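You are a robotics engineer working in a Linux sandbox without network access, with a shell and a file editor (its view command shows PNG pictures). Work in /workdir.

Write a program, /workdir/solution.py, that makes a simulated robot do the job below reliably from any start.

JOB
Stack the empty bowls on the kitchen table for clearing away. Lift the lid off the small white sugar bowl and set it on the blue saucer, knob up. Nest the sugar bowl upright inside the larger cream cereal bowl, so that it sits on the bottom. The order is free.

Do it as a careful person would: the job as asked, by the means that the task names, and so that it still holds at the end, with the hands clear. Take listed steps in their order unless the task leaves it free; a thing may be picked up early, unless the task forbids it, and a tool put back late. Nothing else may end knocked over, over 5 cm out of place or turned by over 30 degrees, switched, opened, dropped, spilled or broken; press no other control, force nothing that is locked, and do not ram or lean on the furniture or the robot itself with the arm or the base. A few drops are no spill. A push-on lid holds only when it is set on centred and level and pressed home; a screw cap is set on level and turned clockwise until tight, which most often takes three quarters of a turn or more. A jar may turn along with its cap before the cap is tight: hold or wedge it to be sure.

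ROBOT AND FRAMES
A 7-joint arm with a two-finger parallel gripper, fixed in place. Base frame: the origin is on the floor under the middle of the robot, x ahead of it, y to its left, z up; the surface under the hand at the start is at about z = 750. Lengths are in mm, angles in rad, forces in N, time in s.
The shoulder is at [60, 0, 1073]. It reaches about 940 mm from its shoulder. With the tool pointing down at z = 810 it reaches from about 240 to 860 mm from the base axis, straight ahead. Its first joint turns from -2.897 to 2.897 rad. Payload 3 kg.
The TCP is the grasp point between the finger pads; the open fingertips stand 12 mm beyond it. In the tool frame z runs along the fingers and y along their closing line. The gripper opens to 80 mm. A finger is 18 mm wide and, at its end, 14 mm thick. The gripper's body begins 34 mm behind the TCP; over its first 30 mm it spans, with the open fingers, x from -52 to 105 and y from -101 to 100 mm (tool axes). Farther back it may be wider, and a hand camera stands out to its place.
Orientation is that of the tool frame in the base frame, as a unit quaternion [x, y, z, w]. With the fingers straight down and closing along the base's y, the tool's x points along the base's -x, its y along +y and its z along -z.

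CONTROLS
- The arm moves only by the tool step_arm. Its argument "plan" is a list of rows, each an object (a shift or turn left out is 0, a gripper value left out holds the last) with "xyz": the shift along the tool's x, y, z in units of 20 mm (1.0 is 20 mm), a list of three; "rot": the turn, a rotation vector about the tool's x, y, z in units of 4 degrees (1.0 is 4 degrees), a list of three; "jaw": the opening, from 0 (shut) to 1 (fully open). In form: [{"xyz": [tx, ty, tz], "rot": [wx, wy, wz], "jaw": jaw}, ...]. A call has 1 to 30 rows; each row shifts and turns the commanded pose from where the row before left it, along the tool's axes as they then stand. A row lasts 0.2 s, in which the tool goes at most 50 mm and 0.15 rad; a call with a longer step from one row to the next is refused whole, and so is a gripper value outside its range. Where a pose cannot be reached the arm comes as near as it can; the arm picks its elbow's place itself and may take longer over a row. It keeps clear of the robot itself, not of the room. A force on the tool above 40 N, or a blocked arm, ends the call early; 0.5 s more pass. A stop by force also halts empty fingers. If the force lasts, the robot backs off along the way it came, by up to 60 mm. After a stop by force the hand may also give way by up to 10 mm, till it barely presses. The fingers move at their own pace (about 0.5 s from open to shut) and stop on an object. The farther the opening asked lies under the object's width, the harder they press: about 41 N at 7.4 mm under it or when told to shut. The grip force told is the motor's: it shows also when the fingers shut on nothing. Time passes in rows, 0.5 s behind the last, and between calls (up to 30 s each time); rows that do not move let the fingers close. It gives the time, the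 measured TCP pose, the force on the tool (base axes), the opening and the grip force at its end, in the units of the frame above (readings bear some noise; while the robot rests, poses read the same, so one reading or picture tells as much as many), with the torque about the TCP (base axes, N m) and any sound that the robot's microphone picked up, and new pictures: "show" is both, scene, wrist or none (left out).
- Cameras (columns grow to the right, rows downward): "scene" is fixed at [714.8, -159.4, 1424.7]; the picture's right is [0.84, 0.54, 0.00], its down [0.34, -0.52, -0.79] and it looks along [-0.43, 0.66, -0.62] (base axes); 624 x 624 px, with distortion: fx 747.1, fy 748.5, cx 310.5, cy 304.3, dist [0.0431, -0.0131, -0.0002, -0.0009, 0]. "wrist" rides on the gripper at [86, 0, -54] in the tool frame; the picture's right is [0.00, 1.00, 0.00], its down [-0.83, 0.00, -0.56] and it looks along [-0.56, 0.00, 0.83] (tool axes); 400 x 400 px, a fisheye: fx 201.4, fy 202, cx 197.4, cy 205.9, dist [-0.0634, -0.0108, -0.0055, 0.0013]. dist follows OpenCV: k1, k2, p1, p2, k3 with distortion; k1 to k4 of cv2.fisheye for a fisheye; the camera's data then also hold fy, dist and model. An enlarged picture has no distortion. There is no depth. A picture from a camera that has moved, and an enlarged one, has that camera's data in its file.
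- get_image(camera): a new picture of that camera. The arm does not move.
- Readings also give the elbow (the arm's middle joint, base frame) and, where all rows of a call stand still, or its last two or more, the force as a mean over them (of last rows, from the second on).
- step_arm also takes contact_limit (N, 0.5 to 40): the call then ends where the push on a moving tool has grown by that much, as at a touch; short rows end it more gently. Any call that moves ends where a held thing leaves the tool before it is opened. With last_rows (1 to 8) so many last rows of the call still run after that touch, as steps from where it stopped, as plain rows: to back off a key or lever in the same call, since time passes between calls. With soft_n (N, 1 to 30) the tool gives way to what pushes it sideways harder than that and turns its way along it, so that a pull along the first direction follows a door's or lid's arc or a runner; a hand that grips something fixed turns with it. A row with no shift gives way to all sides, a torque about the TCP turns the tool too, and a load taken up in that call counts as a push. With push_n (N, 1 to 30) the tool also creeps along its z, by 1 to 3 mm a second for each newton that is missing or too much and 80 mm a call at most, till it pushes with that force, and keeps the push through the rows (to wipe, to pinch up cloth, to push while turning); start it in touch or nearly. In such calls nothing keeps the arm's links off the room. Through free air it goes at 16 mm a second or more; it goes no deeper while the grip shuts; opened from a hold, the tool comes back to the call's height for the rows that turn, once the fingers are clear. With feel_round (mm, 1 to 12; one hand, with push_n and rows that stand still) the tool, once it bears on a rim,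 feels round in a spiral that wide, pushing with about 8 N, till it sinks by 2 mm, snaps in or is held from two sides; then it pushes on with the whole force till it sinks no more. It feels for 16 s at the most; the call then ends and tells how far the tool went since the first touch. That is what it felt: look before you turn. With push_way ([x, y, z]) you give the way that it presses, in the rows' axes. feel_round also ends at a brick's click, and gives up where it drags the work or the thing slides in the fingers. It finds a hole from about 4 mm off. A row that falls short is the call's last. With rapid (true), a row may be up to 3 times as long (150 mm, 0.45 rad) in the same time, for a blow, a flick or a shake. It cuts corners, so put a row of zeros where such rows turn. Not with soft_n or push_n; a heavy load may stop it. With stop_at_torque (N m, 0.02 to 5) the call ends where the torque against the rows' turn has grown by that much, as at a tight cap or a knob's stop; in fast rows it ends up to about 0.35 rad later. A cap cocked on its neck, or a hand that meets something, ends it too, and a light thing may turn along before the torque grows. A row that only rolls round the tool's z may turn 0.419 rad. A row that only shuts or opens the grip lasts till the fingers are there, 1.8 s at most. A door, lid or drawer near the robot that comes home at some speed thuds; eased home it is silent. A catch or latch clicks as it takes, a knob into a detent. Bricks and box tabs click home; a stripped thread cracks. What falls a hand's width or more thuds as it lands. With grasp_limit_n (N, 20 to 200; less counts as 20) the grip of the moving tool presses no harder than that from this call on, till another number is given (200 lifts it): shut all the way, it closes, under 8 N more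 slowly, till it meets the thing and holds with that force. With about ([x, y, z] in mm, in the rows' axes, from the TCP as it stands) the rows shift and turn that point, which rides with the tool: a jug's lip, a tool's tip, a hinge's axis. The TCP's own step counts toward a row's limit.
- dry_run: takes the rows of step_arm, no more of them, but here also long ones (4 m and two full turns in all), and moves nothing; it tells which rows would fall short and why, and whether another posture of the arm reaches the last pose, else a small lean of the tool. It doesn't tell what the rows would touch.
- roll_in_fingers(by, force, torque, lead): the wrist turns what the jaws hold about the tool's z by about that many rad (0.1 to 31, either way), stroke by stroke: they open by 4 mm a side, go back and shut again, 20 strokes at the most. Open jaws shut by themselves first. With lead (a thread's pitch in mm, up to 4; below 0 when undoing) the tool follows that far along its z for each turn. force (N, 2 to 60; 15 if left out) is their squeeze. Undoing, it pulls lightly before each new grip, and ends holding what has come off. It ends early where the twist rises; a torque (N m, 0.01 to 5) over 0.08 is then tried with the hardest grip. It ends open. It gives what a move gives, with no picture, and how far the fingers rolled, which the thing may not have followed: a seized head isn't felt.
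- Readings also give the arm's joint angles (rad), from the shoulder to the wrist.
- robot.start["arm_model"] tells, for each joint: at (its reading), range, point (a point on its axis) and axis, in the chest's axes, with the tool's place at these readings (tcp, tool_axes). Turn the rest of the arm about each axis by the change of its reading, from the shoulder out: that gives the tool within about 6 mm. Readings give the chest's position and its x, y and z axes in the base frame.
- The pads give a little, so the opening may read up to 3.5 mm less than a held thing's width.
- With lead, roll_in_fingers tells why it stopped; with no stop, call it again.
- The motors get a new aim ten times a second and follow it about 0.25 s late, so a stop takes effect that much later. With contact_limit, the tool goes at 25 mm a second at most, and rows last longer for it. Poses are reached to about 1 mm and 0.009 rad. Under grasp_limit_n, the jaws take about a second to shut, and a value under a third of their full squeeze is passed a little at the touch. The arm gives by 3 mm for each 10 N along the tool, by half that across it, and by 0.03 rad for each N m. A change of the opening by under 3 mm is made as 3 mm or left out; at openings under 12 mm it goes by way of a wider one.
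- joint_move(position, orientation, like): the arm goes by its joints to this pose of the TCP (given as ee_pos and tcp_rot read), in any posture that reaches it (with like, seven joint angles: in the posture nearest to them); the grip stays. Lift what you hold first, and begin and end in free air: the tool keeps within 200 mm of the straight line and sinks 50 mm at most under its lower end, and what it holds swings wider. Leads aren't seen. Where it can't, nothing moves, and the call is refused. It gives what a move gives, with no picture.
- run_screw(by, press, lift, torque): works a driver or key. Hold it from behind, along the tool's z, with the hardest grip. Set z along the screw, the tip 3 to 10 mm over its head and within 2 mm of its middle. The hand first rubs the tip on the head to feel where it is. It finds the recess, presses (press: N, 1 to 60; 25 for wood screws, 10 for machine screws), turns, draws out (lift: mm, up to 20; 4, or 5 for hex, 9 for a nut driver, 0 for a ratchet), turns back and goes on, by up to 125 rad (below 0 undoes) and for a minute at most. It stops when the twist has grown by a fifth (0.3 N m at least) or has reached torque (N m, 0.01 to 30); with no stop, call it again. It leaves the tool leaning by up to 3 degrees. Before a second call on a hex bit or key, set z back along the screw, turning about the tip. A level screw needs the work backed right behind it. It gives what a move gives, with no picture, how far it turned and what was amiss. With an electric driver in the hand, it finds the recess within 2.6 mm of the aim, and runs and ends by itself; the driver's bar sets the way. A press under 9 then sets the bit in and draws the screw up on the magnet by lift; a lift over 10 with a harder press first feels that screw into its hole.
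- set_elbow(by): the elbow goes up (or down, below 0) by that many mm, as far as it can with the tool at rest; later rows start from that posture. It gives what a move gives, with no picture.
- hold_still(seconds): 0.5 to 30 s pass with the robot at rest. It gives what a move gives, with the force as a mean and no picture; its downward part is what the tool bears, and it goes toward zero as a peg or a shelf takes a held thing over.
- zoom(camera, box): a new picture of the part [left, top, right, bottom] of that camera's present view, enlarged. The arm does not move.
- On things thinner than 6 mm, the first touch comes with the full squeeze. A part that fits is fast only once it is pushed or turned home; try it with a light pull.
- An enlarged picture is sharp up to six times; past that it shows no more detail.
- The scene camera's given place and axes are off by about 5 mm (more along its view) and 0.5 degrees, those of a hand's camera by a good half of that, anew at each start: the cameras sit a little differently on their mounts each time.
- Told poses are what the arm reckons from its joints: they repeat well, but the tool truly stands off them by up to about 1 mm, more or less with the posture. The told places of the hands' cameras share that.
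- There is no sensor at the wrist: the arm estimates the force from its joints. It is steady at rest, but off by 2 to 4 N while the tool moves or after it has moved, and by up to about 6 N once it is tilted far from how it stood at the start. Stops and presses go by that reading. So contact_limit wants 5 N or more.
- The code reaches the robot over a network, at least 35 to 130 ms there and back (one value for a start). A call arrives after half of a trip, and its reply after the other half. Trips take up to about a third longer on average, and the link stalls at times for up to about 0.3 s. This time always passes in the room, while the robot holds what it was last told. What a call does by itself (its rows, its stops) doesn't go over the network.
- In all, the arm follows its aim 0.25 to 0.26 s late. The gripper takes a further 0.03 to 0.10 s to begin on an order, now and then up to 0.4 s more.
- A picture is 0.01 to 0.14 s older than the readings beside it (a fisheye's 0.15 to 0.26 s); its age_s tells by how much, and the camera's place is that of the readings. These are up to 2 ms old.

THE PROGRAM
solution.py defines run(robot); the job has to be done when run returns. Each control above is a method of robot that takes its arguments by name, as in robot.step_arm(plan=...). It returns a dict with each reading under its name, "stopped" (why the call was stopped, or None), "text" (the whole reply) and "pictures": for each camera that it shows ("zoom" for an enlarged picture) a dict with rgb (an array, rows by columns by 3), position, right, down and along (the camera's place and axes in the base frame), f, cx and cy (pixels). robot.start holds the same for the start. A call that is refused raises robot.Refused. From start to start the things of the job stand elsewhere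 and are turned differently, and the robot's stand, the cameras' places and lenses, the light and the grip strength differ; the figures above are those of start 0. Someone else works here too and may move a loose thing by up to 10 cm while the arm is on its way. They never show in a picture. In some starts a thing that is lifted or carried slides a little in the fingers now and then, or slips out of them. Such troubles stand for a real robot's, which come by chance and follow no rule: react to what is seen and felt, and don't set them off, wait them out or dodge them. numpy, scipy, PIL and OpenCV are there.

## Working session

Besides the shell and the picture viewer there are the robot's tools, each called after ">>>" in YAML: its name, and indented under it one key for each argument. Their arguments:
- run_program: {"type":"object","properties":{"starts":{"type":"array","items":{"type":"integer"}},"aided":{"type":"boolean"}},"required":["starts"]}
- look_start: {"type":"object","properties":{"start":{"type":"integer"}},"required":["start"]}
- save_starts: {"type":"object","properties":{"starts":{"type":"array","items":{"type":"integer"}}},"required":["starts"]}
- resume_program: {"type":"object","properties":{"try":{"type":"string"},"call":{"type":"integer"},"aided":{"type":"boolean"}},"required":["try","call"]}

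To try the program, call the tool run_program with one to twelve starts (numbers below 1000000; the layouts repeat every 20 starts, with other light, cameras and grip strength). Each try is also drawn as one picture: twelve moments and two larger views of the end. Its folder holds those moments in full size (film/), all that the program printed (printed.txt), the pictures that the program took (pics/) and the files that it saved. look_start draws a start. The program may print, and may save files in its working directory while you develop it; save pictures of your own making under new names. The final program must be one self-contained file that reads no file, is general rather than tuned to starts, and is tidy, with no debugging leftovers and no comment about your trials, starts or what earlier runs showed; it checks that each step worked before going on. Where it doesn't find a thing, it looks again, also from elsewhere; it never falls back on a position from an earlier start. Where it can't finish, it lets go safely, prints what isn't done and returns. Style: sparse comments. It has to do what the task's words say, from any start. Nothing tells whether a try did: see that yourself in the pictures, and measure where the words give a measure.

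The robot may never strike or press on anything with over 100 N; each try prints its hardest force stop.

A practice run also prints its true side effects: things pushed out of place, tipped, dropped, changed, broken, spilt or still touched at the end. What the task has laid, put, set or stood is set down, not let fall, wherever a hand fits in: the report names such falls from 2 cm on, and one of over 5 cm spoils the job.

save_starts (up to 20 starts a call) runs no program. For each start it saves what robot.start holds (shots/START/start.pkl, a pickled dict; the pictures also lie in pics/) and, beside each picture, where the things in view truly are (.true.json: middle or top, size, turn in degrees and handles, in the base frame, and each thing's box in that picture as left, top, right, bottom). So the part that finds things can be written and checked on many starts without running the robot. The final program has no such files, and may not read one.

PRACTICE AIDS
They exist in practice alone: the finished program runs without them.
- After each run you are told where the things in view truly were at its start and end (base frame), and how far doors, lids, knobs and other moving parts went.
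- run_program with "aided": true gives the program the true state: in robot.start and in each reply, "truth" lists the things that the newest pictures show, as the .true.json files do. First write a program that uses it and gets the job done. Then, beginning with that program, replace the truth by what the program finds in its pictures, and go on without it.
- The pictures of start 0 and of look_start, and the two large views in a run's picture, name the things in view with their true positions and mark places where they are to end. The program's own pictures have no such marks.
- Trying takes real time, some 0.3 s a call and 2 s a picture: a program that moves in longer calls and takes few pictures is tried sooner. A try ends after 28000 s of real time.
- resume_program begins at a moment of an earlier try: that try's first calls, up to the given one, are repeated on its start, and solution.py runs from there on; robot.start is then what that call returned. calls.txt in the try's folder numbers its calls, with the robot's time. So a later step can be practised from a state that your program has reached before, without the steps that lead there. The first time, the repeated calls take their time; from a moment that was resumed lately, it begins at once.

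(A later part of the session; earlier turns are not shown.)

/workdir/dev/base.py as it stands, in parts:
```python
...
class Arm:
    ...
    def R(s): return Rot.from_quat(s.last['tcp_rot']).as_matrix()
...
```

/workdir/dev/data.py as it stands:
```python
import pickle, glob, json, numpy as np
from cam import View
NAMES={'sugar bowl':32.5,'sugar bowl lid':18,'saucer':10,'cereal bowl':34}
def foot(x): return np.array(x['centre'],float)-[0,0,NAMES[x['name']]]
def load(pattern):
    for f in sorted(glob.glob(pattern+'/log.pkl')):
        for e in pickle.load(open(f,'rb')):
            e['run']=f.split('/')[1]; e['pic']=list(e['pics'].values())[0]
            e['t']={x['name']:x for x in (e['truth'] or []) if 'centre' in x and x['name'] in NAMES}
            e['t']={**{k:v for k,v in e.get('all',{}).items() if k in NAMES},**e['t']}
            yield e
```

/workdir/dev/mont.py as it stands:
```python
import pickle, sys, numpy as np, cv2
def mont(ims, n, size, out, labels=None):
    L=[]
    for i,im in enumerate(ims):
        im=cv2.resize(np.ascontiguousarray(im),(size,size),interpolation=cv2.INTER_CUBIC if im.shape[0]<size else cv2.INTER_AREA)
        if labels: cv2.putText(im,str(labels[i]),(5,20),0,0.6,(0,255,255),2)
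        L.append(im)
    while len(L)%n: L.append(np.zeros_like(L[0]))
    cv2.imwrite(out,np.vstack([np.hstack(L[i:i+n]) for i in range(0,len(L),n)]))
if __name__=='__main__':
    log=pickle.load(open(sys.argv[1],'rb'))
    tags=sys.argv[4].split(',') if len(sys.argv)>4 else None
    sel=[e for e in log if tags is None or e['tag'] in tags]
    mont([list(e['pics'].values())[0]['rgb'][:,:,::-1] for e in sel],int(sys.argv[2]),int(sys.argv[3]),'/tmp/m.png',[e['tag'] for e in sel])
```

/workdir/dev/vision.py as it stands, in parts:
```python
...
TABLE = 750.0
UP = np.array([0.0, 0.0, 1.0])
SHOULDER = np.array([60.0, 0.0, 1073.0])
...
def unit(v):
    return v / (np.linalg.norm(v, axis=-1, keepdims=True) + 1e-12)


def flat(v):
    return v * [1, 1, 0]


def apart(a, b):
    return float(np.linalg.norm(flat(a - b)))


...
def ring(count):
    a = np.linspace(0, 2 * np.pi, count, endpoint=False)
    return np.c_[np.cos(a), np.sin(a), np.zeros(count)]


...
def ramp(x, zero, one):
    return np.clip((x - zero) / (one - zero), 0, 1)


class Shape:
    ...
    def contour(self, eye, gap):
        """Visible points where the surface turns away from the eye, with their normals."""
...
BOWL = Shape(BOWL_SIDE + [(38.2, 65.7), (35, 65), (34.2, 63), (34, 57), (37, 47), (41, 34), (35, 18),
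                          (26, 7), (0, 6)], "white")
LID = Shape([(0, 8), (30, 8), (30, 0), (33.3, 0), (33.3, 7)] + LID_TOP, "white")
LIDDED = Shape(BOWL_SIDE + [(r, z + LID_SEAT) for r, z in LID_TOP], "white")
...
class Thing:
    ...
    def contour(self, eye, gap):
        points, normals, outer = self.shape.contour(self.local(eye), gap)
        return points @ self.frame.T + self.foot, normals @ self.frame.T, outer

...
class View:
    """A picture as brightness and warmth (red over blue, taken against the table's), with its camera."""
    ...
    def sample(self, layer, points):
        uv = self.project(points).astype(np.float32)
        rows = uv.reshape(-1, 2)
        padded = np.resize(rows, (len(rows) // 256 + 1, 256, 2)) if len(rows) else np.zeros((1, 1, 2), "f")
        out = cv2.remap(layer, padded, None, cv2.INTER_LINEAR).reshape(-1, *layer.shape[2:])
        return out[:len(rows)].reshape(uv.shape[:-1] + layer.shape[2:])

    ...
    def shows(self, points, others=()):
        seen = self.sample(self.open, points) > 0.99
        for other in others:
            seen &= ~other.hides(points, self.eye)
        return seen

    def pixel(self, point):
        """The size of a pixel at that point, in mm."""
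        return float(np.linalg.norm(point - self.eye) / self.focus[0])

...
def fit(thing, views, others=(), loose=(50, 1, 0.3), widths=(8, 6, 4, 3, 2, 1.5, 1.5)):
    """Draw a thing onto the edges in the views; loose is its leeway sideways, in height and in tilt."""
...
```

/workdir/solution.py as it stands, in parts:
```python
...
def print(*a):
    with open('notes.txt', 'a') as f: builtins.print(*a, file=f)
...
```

View /tmp/m.png

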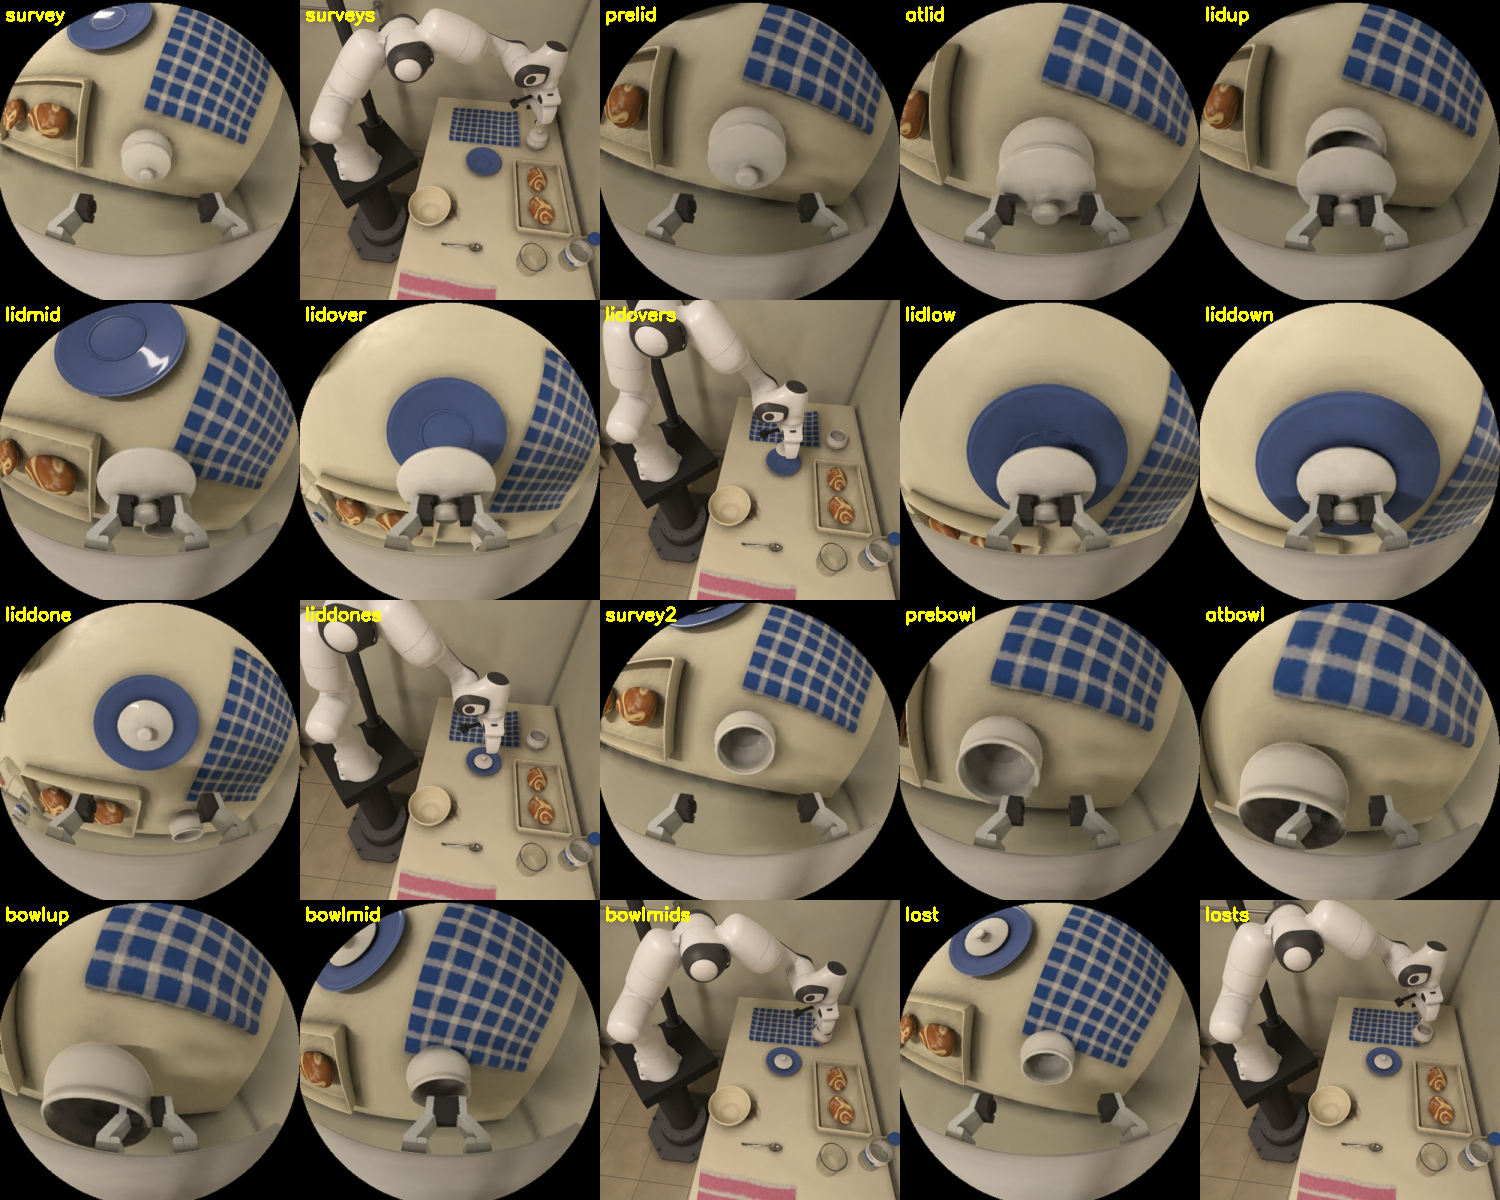

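```bash
cd /workdir; ls runs/004_start24; tail -22 runs/004_start24/printed.txt | cut -c1-200; python3 - <<'E'
import json
for x in json.load(open('shots/4/pics/000_scene.true.json'))['things']: print(x)
E
```

```text
calls.txt
film
film.png
log.pkl
pics
printed.txt
solution.py
lean 0.0
jaw 0 18.8 29.8 None
   # lidup sugar bowl lid [431.0, 686.0, 826.0] -> [430.0, 686.0, 855.0] tilt 0 rel [ -1.   0. -13.] w 18.8
   # lidmid sugar bowl lid [430.0, 686.0, 855.0] -> [397.0, 556.0, 856.0] tilt 1 rel [ -1.  -0. -13.] w 18.8
   # lidover sugar bowl lid [397.0, 556.0, 856.0] -> [364.0, 427.0, 856.0] tilt 1 rel [ -1.   1. -14.] w 18.8
   # lidlow sugar bowl lid [364.0, 427.0, 856.0] -> [365.0, 426.0, 799.0] tilt 1 rel [ -1.  -0. -13.] w 18.8
   # liddown sugar bowl lid [365.0, 426.0, 799.0] -> [366.0, 425.0, 775.0] tilt 1 rel [  0.   0. -13.] w 18.8
jaw 45 44.6 0.2 None
lean 0.0
jaw 0 5.9 30.1 None
   # bowlup sugar bowl [431.0, 686.0, 782.0] -> [429.0, 688.0, 817.0] tilt 0 rel [ 32. -16. -22.] w 5.9
go [340. 599. 890.] [ 6.9 10.9 -4.9] stopped in row 6: the held thing left the tool; the commanded pose is now the measured one [1.5, -1.0, 1.0]
   # bowlmid sugar bowl [429.0, 688.0, 817.0] -> [369.0, 659.0, 787.0] tilt 9 rel [ 22.  49. -98.] w 0.0
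LOST BOWL
{'name': 'sugar bowl lid', 'centre': [431.0, 686.0, 826.0], 'size': [78.0, 78.0, 36.0], 'yaw': -15.0, 'tilt': 0, 'foot_top_z': [808.0, 844.0], 'handles': [[431.0, 686.0, 840.0]], 'box': [500, 274, 544, 304]}
{'name': 'saucer', 'centre': [365.0, 426.0, 760.0], 'size': [150.0, 148.0, 20.0], 'yaw': 4.0, 'tilt': 0, 'foot_top_z': [750.0, 770.0], 'box': [351, 322, 436, 385]}
{'name': 'sugar bowl', 'centre': [431.0, 686.0, 782.0], 'size': [89.0, 89.0, 65.0], 'yaw': -15.0, 'tilt': 0, 'foot_top_z': [750.0, 815.0], 'box': [495, 287, 544, 325]}
{'name': 'cereal bowl', 'top': [414.0, 115.0, 758.0], 'size': [54.0, 54.0], 'yaw': 46.0}
{'name': 'cereal bowl', 'centre': [414.0, 115.0, 784.0], 'size': [150.0, 148.0, 68.0], 'yaw': 46.0, 'tilt': 0, 'foot_top_z': [750.0, 818.0], 'box': [222, 408, 321, 496]}
{'name': 'teaspoon', 'centre': [580.0, 128.0, 757.0], 'size': [140.0, 29.0, 14.0], 'yaw': 45.0, 'tilt': 0, 'foot_top_z': [750.0, 764.0], 'handles': [[566.0, 114.0, 757.0]], 'box': [301, 532, 397, 549]}
{'name': 'bread roll', 'centre': [661.0, 433.0, 778.0], 'corners': [[710.0, 434.0, 792.0], [628.0, 467.0, 768.0], [618.0, 423.0, 776.0], [701.0, 398.0, 775.0]], 'top_z': 804.0, 'box': [502, 423, 559, 486]}
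{'name': 'bread roll', 'centre': [567.0, 529.0, 776.0], 'corners': [[557.0, 577.0, 776.0], [520.0, 546.0, 773.0], [588.0, 480.0, 776.0], [609.0, 503.0, 777.0]], 'top_z': 804.0, 'box': [499, 362, 544, 416]}
{'name': 'bread tray', 'centre': [616.0, 482.0, 770.0], 'size': [300.0, 180.0, 40.0], 'yaw': -45.0, 'tilt': 0, 'foot_top_z': [750.0, 790.0], 'box': [464, 345, 601, 514]}
{'name': 'tumbler', 'centre': [754.0, 260.0, 796.0], 'size': [80.0, 78.0, 92.0], 'yaw': -45.0, 'tilt': 0, 'foot_top_z': [750.0, 842.0], 'box': [475, 513, 542, 597]}
{'name': 'lid', 'centre': [827.0, 375.0, 960.0], 'size': [32.0, 32.0, 13.0], 'yaw': -45.0, 'tilt': 0, 'foot_top_z': [953.0, 966.0], 'box': [619, 466, 632, 492]}
```

```bash
cd /workdir; cat > /tmp/t5.py <<'E'
import sys,time; sys.path.insert(0,'dev')
from vision import *; import pickle, json
from data import foot, load
from collections import defaultdict
M=pickle.load(open('/tmp/mounts.pkl','rb')); R=defaultdict(list)
def view(e): return View(e['pic'],dict(ee_pos=e['p'],tcp_rot=Rotation.from_matrix(e['R']).as_quat(),gripper_width=e['w']),M[e['run']])
def feat(thing,view):
    points, normals, outer = thing.contour(view.eye, 3.0)
    k, face = view.shows(points), thing.face(view.eye); face=face[view.shows(face)]
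    edge = ramp(view.edge(points[k], normals[k], max(1.3, 1.6 * view.pixel(thing.middle))),0.05,0.4); o=outer[k]
    l=view.sample(view.tones,face)[:,0]*.1
    return [edge[o].mean(), edge[~o].mean() if (~o).any() else -1,(~o).sum()/100, np.subtract(*np.percentile(l,[85,15])), view.sample(view.glaze[thing.shape.glaze], face).mean()]
free=(50,30,20)
for e in load('runs/00[45]*'):
    g=e['tag']
    if g not in('survey','prelid','atlid','survey2','prebowl','atbowl','liddone','done','lost'): continue
    v=view(e); b=foot(e['t']['sugar bowl']); l=foot(e['t']['sugar bowl lid'])
    def T(key,sh,o,loose=(50,1,.3)):
        t=fit(Thing(sh,o,UP),[v],(),loose); R[g+' '+key].append(feat(t,v)+[apart(t.foot,o)/10])
    if g in('survey','prelid','atlid'):
        T('LIDDED',LIDDED,b); T('LID',LID,l); T('x BOWL',BOWL,b); T('x BOWL free',BOWL,b,free)
    if g in('survey2','prebowl','atbowl','done','lost'):
        T('BOWL',BOWL,b,free if g=='lost' else (50,1,.3)); T('x LIDDED',LIDDED,b); T('x LID',LID,b+58*UP); T('x LID free',LID,b+58*UP,free)
    if g=='liddone':
        T('LID',LID,l); T('x BOWL',BOWL,l-50*UP,free)
np.set_printoptions(precision=2,suppress=True,floatmode='fixed')
for k,a in R.items():
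    a=np.array(a); print(f'{k:20s}',' | '.join(f'{n} {a[:,i].min():.2f} {np.median(a[:,i]):.2f} {a[:,i].max():.2f}' for i,n in enumerate(['out','in','n','spread','gl','d'])))
for s in range(0,20,3):
    d=pickle.load(open(f'shots/{s}/start.pkl','rb')); print(d['chest position'] if 'chest position' in d else d.keys(), d['ee_pos'], d['tcp_rot'])
print(d.keys())
E
python3 /tmp/t5.py
```

```text
survey LIDDED        out 0.94 1.00 1.00 | in 0.42 0.74 0.85 | n 0.74 1.03 1.09 | spread 0.24 0.29 0.37 | gl 0.88 0.98 1.00 | d 0.01 0.18 0.44
survey LID           out 0.84 0.96 0.98 | in 0.23 0.58 0.75 | n 0.25 0.29 0.33 | spread 0.21 0.27 0.37 | gl 0.83 0.98 0.99 | d 0.03 0.23 0.47
survey x BOWL        out 0.90 0.98 1.00 | in 0.45 0.54 0.67 | n 0.90 1.04 1.09 | spread 0.18 0.25 0.36 | gl 0.93 0.99 1.00 | d 0.01 0.22 0.39
survey x BOWL free   out 0.96 0.99 1.00 | in 0.46 0.53 0.66 | n 0.88 1.04 1.05 | spread 0.18 0.26 0.39 | gl 0.89 0.98 1.00 | d 0.08 0.23 0.45
prelid LIDDED        out 0.96 1.00 1.00 | in 0.57 0.77 0.90 | n 0.70 1.06 1.13 | spread 0.21 0.25 0.33 | gl 0.93 0.99 1.00 | d 0.01 0.09 0.30
prelid LID           out 0.74 0.95 0.98 | in 0.28 0.69 0.78 | n 0.20 0.28 0.32 | spread 0.21 0.24 0.29 | gl 0.91 0.98 1.00 | d 0.02 0.20 0.37
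prelid x BOWL        out 0.76 0.96 1.00 | in 0.35 0.44 0.53 | n 0.88 0.93 0.97 | spread 0.17 0.21 0.26 | gl 0.97 0.99 1.00 | d 0.02 0.09 0.29
prelid x BOWL free   out 0.91 0.99 1.00 | in 0.44 0.48 0.62 | n 0.85 0.92 0.96 | spread 0.19 0.22 0.30 | gl 0.95 0.99 1.00 | d 0.04 0.14 0.32
atlid LIDDED         out 0.82 0.93 0.96 | in 0.30 0.67 0.77 | n 0.22 0.71 0.80 | spread 0.33 0.38 0.43 | gl 0.95 0.98 1.00 | d 0.01 0.08 0.17
atlid LID            out 0.61 0.88 0.95 | in 0.09 0.43 0.60 | n 0.13 0.17 0.22 | spread 0.39 0.44 0.58 | gl 0.96 0.98 1.00 | d 0.07 0.20 0.35
atlid x BOWL         out 0.79 0.86 0.95 | in 0.24 0.42 0.60 | n 0.54 0.83 0.89 | spread 0.29 0.33 0.37 | gl 0.97 0.98 1.00 | d 0.01 0.08 0.16
atlid x BOWL free    out 0.80 0.85 0.92 | in 0.46 0.58 0.67 | n 0.54 0.84 0.91 | spread 0.29 0.34 0.38 | gl 0.96 0.98 1.00 | d 0.03 0.15 0.28
liddone LID          out 1.00 1.00 1.00 | in 0.55 0.70 0.83 | n 0.23 0.24 0.26 | spread 0.23 0.29 0.32 | gl 0.93 0.94 0.96 | d 0.02 0.12 0.28
liddone x BOWL       out 0.86 1.00 1.00 | in 0.38 0.52 0.64 | n 0.72 0.72 1.08 | spread 0.17 0.22 0.33 | gl 0.90 0.94 0.96 | d 1.94 2.49 2.63
survey2 BOWL         out 0.96 1.00 1.00 | in 0.80 0.87 0.95 | n 0.85 1.02 1.08 | spread 0.66 0.92 1.09 | gl 0.90 0.99 1.00 | d 0.02 0.14 0.38
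survey2 x LIDDED     out 0.75 0.99 1.00 | in 0.47 0.61 0.83 | n 0.69 1.09 1.17 | spread 0.57 0.68 0.90 | gl 0.87 0.97 0.99 | d 0.03 0.15 0.41
survey2 x LID        out 0.67 0.79 0.96 | in 0.05 0.25 0.33 | n 0.22 0.27 0.32 | spread 0.47 0.76 0.96 | gl 0.75 0.98 0.99 | d 0.02 0.27 0.72
survey2 x LID free   out 0.90 0.98 1.00 | in 0.06 0.22 0.31 | n 0.18 0.28 0.33 | spread 0.44 0.80 0.97 | gl 0.86 0.99 1.00 | d 0.27 0.51 2.39
prebowl BOWL         out 0.91 0.98 1.00 | in 0.79 0.93 0.96 | n 0.52 0.89 0.95 | spread 0.80 0.94 1.04 | gl 0.85 0.98 1.00 | d 0.01 0.07 0.30
prebowl x LIDDED     out 0.77 0.93 0.97 | in 0.30 0.73 0.80 | n 0.27 0.73 0.83 | spread 0.69 0.81 0.90 | gl 0.85 0.96 0.99 | d 0.02 0.08 0.31
prebowl x LID        out 0.62 0.81 0.96 | in 0.00 0.19 0.40 | n 0.09 0.12 0.17 | spread 0.59 0.81 0.98 | gl 0.82 0.96 0.99 | d 0.01 0.24 0.87
prebowl x LID free   out 0.76 0.93 0.96 | in 0.05 0.22 0.67 | n 0.09 0.11 0.19 | spread 0.56 0.77 0.87 | gl 0.80 0.99 1.00 | d 0.30 0.39 0.58
atbowl BOWL          out 0.78 0.91 0.94 | in 0.35 0.83 0.93 | n 0.29 0.41 0.57 | spread 0.62 1.33 1.53 | gl 0.65 0.91 0.99 | d 0.02 0.07 0.24
atbowl x LIDDED      out 0.68 0.85 0.94 | in 0.24 0.68 0.88 | n 0.08 0.17 0.33 | spread 0.57 1.27 1.54 | gl 0.75 0.89 0.98 | d 0.03 0.08 0.47
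atbowl x LID         out 0.49 0.65 0.80 | in 0.67 1.00 1.00 | n 0.03 0.06 0.11 | spread 0.00 0.67 1.46 | gl 0.57 0.81 1.00 | d 0.17 0.57 1.42
atbowl x LID free    out 0.48 0.77 0.83 | in 0.76 1.00 1.00 | n 0.04 0.08 0.19 | spread 0.19 1.12 1.30 | gl 0.67 0.87 0.99 | d 0.14 0.33 1.02
done BOWL            out 0.97 0.98 1.00 | in 0.91 0.97 0.99 | n 0.86 0.92 0.97 | spread 0.62 0.85 1.00 | gl 0.74 0.84 0.91 | d 0.04 0.09 0.18
done x LIDDED        out 0.93 0.96 0.98 | in 0.79 0.84 0.88 | n 0.90 0.99 1.05 | spread 0.48 0.59 0.83 | gl 0.65 0.75 0.84 | d 0.02 0.13 0.26
done x LID           out 0.88 0.98 1.00 | in 0.14 0.32 0.46 | n 0.23 0.28 0.31 | spread 0.74 0.83 0.97 | gl 0.75 0.86 0.97 | d 0.03 0.22 0.37
done x LID free      out 0.99 1.00 1.00 | in 0.12 0.32 0.55 | n 0.26 0.27 0.31 | spread 0.77 0.85 1.02 | gl 0.76 0.87 0.98 | d 0.02 0.13 0.21
lost BOWL            out 0.92 0.92 0.92 | in 0.88 0.90 0.92 | n 0.88 0.89 0.90 | spread 0.64 0.65 0.66 | gl 0.98 0.99 0.99 | d 0.74 0.75 0.76
lost x LIDDED        out 0.78 0.81 0.84 | in 0.16 0.17 0.18 | n 1.00 1.03 1.06 | spread 0.59 0.60 0.61 | gl 0.93 0.94 0.95 | d 0.13 0.41 0.69
lost x LID           out 0.62 0.62 0.62 | in 0.23 0.28 0.32 | n 0.27 0.28 0.29 | spread 0.58 0.61 0.64 | gl 0.95 0.96 0.97 | d 0.66 0.72 0.77
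lost x LID free      out 0.89 0.90 0.90 | in 0.29 0.29 0.29 | n 0.20 0.21 0.22 | spread 0.52 0.54 0.55 | gl 0.96 0.97 0.98 | d 0.99 1.05 1.11
[0.1, 0.0, 1072.8] [447.4, 181.6, 1126.5] [-0.001, 1.0, -0.001, -0.001]
[-0.1, 0.0, 1073.1] [434.7, -173.0, 1130.4] [0.001, 1.0, 0.0, 0.0]
[0.0, 0.2, 1073.1] [412.3, 122.5, 1062.7] [-0.001, 1.0, -0.001, -0.001]
[-0.1, -0.1, 1072.9] [161.0, -377.2, 1115.1] [0.0, 1.0, 0.0, 0.001]
[-0.2, -0.1, 1073.0] [315.0, 462.8, 1119.6] [0.0, 1.0, 0.0, 0.0]
[0.0, 0.1, 1073.0] [184.4, 337.4, 1096.1] [0.0, 1.0, -0.001, 0.0]
[-0.0, 0.1, 1073.0] [413.7, 103.1, 1045.0] [0.0, 1.0, 0.0, 0.0]
dict_keys(['stopped', 'text', 'time', 'ee_pos', 'tcp_rot', 'force', 'moment', 'gripper_width', 'finger_force', 'joint angles', 'elbow', 'chest position', 'chest axes', 'pictures', 'arm_model'])
```

```bash
cd /workdir; cat > /tmp/t6.py <<'E'
import sys,time; sys.path.insert(0,'dev')
from vision import *; import pickle, json
from data import foot, load
M=pickle.load(open('/tmp/mounts.pkl','rb'))
def view(e): return View(e['pic'],dict(ee_pos=e['p'],tcp_rot=Rotation.from_matrix(e['R']).as_quat(),gripper_width=e['w']),M[e['run']])
def table_edges(view, point):
    normals = ring(120)
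    normals = normals[normals @ unit(flat(point - SHOULDER)) > -0.1]
    reach, along = np.arange(40, 260, 4.0), np.arange(-200, 201, 16.0)
    lines = (flat(point) + TABLE * UP + normals[:, None, None] * reach[:, None, None]
             + np.cross(UP, normals)[:, None, None] * along[:, None])
    light, seen = view.sample(view.tones, lines)[..., 0], view.sample(view.open, lines) > 0.99
    seen = seen[:, 3:] & seen[:, :-3]
    score = (np.clip((light[:, :-3] - light[:, 3:]) / 2, -1, 1) * seen).sum(2) / np.maximum(seen.sum(2), 12)
    edges = []
    for i in np.argsort(-score.max(1)):
        if score[i].max() > 0.4 and all(normals[i] @ e[0] < 0.5 for e in edges):
            edges.append((normals[i], reach[score[i].argmax()] + 6, score[i].max()))
    return edges
for e in load('runs/00[45]*'):
    if e['tag'] not in('survey','survey2'): continue
    b=foot(e['t']['sugar bowl']); 
    print(e['run'] if e['tag']=='survey' else '  ||',[(round(np.degrees(np.arctan2(n[1],n[0]))),int(d),round(float(s),2)) for n,d,s in table_edges(view(e),b)],end='\n' if e['tag']=='survey2' else '')
E
python3 /tmp/t6.py; python3 dev/mont.py runs/005_start36/log.pkl 3 520 survey surveys dones
```

```text
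004_start20 [(45, 114, 1.0), (141, 198, 0.54), (-33, 102, 0.48)]  || [(45, 118, 1.0), (-33, 102, 0.56), (141, 194, 0.5)]
004_start21 [(0, 118, 1.0), (93, 190, 0.53)]  || [(0, 126, 1.0), (96, 202, 0.61)]
004_start22 [(45, 122, 1.0), (138, 194, 0.55), (-33, 102, 0.42)]  || [(45, 122, 1.0), (141, 58, 0.57), (-33, 102, 0.51)]
004_start23 [(0, 122, 1.0), (93, 194, 0.55), (-75, 90, 0.41)]  || [(0, 118, 1.0), (96, 58, 0.52)]
004_start24 [(45, 122, 1.0), (138, 186, 0.51), (-33, 102, 0.4)]  || [(45, 122, 1.0), (141, 194, 0.52), (-33, 102, 0.49)]
004_start25 [(45, 122, 1.0), (135, 46, 0.49)]  || [(45, 118, 1.0), (141, 198, 0.53)]
004_start26 [(45, 122, 1.0), (138, 194, 0.52), (-33, 98, 0.42)]  || [(45, 118, 1.0), (141, 194, 0.52), (-33, 102, 0.5)]
004_start27 [(45, 118, 1.0), (135, 46, 0.47)]  || [(45, 118, 1.0), (138, 190, 0.48)]
004_start28 [(0, 118, 1.0), (96, 202, 0.49)]  || [(0, 118, 1.0), (96, 202, 0.5)]
004_start29 [(-45, 122, 1.0), (48, 190, 0.53), (-123, 102, 0.44)]  || [(-45, 118, 1.0), (-123, 102, 0.56), (51, 194, 0.53)]
004_start30 [(45, 118, 1.0), (138, 190, 0.51)]  || [(45, 118, 1.0), (138, 190, 0.57)]
004_start31 [(0, 122, 1.0), (93, 190, 0.55), (-78, 98, 0.43)]  || [(0, 122, 1.0), (93, 194, 0.57), (-78, 98, 0.44)]
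005_start32 [(45, 126, 1.0), (141, 198, 0.6)]  || [(45, 126, 1.0), (138, 194, 0.66)]
005_start33 [(45, 122, 1.0), (138, 190, 0.58)]  || [(45, 122, 1.0), (138, 190, 0.63)]
005_start34 [(0, 122, 1.0), (93, 194, 0.54)]  || [(0, 122, 1.0), (-78, 102, 0.59), (96, 198, 0.51)]
005_start35 [(45, 118, 1.0), (141, 202, 0.51)]  || [(45, 122, 1.0), (138, 194, 0.53)]
005_start36 [(45, 122, 1.0), (138, 194, 0.59), (-33, 98, 0.42)]  || [(45, 126, 1.0), (138, 194, 0.65), (-33, 102, 0.46)]
005_start37 [(45, 126, 1.0), (141, 198, 0.55), (-27, 86, 0.43)]  || [(45, 126, 1.0), (138, 190, 0.56), (-27, 86, 0.44)]
005_start38 [(45, 118, 1.0), (138, 194, 0.52), (-33, 98, 0.48)]  || [(45, 118, 1.0), (141, 58, 0.53), (-33, 98, 0.42)]
005_start39 [(45, 126, 1.0), (141, 198, 0.55), (-30, 94, 0.42)]  || [(45, 122, 1.0), (138, 190, 0.58), (-30, 94, 0.42)]
005_start40 [(45, 122, 1.0), (138, 194, 0.58)]  || [(45, 118, 1.0), (141, 162, 0.51), (-33, 102, 0.47)]
005_start41 [(0, 122, 1.0), (96, 198, 0.53), (-75, 94, 0.44)]  || [(0, 122, 1.0), (93, 194, 0.61), (-75, 94, 0.41)]
005_start42 [(45, 126, 1.0), (138, 194, 0.53)]  || [(45, 122, 1.0), (138, 194, 0.53), (-33, 98, 0.49)]
005_start43 [(0, 122, 1.0), (93, 190, 0.54)]  || [(0, 118, 1.0), (96, 198, 0.56)]
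```

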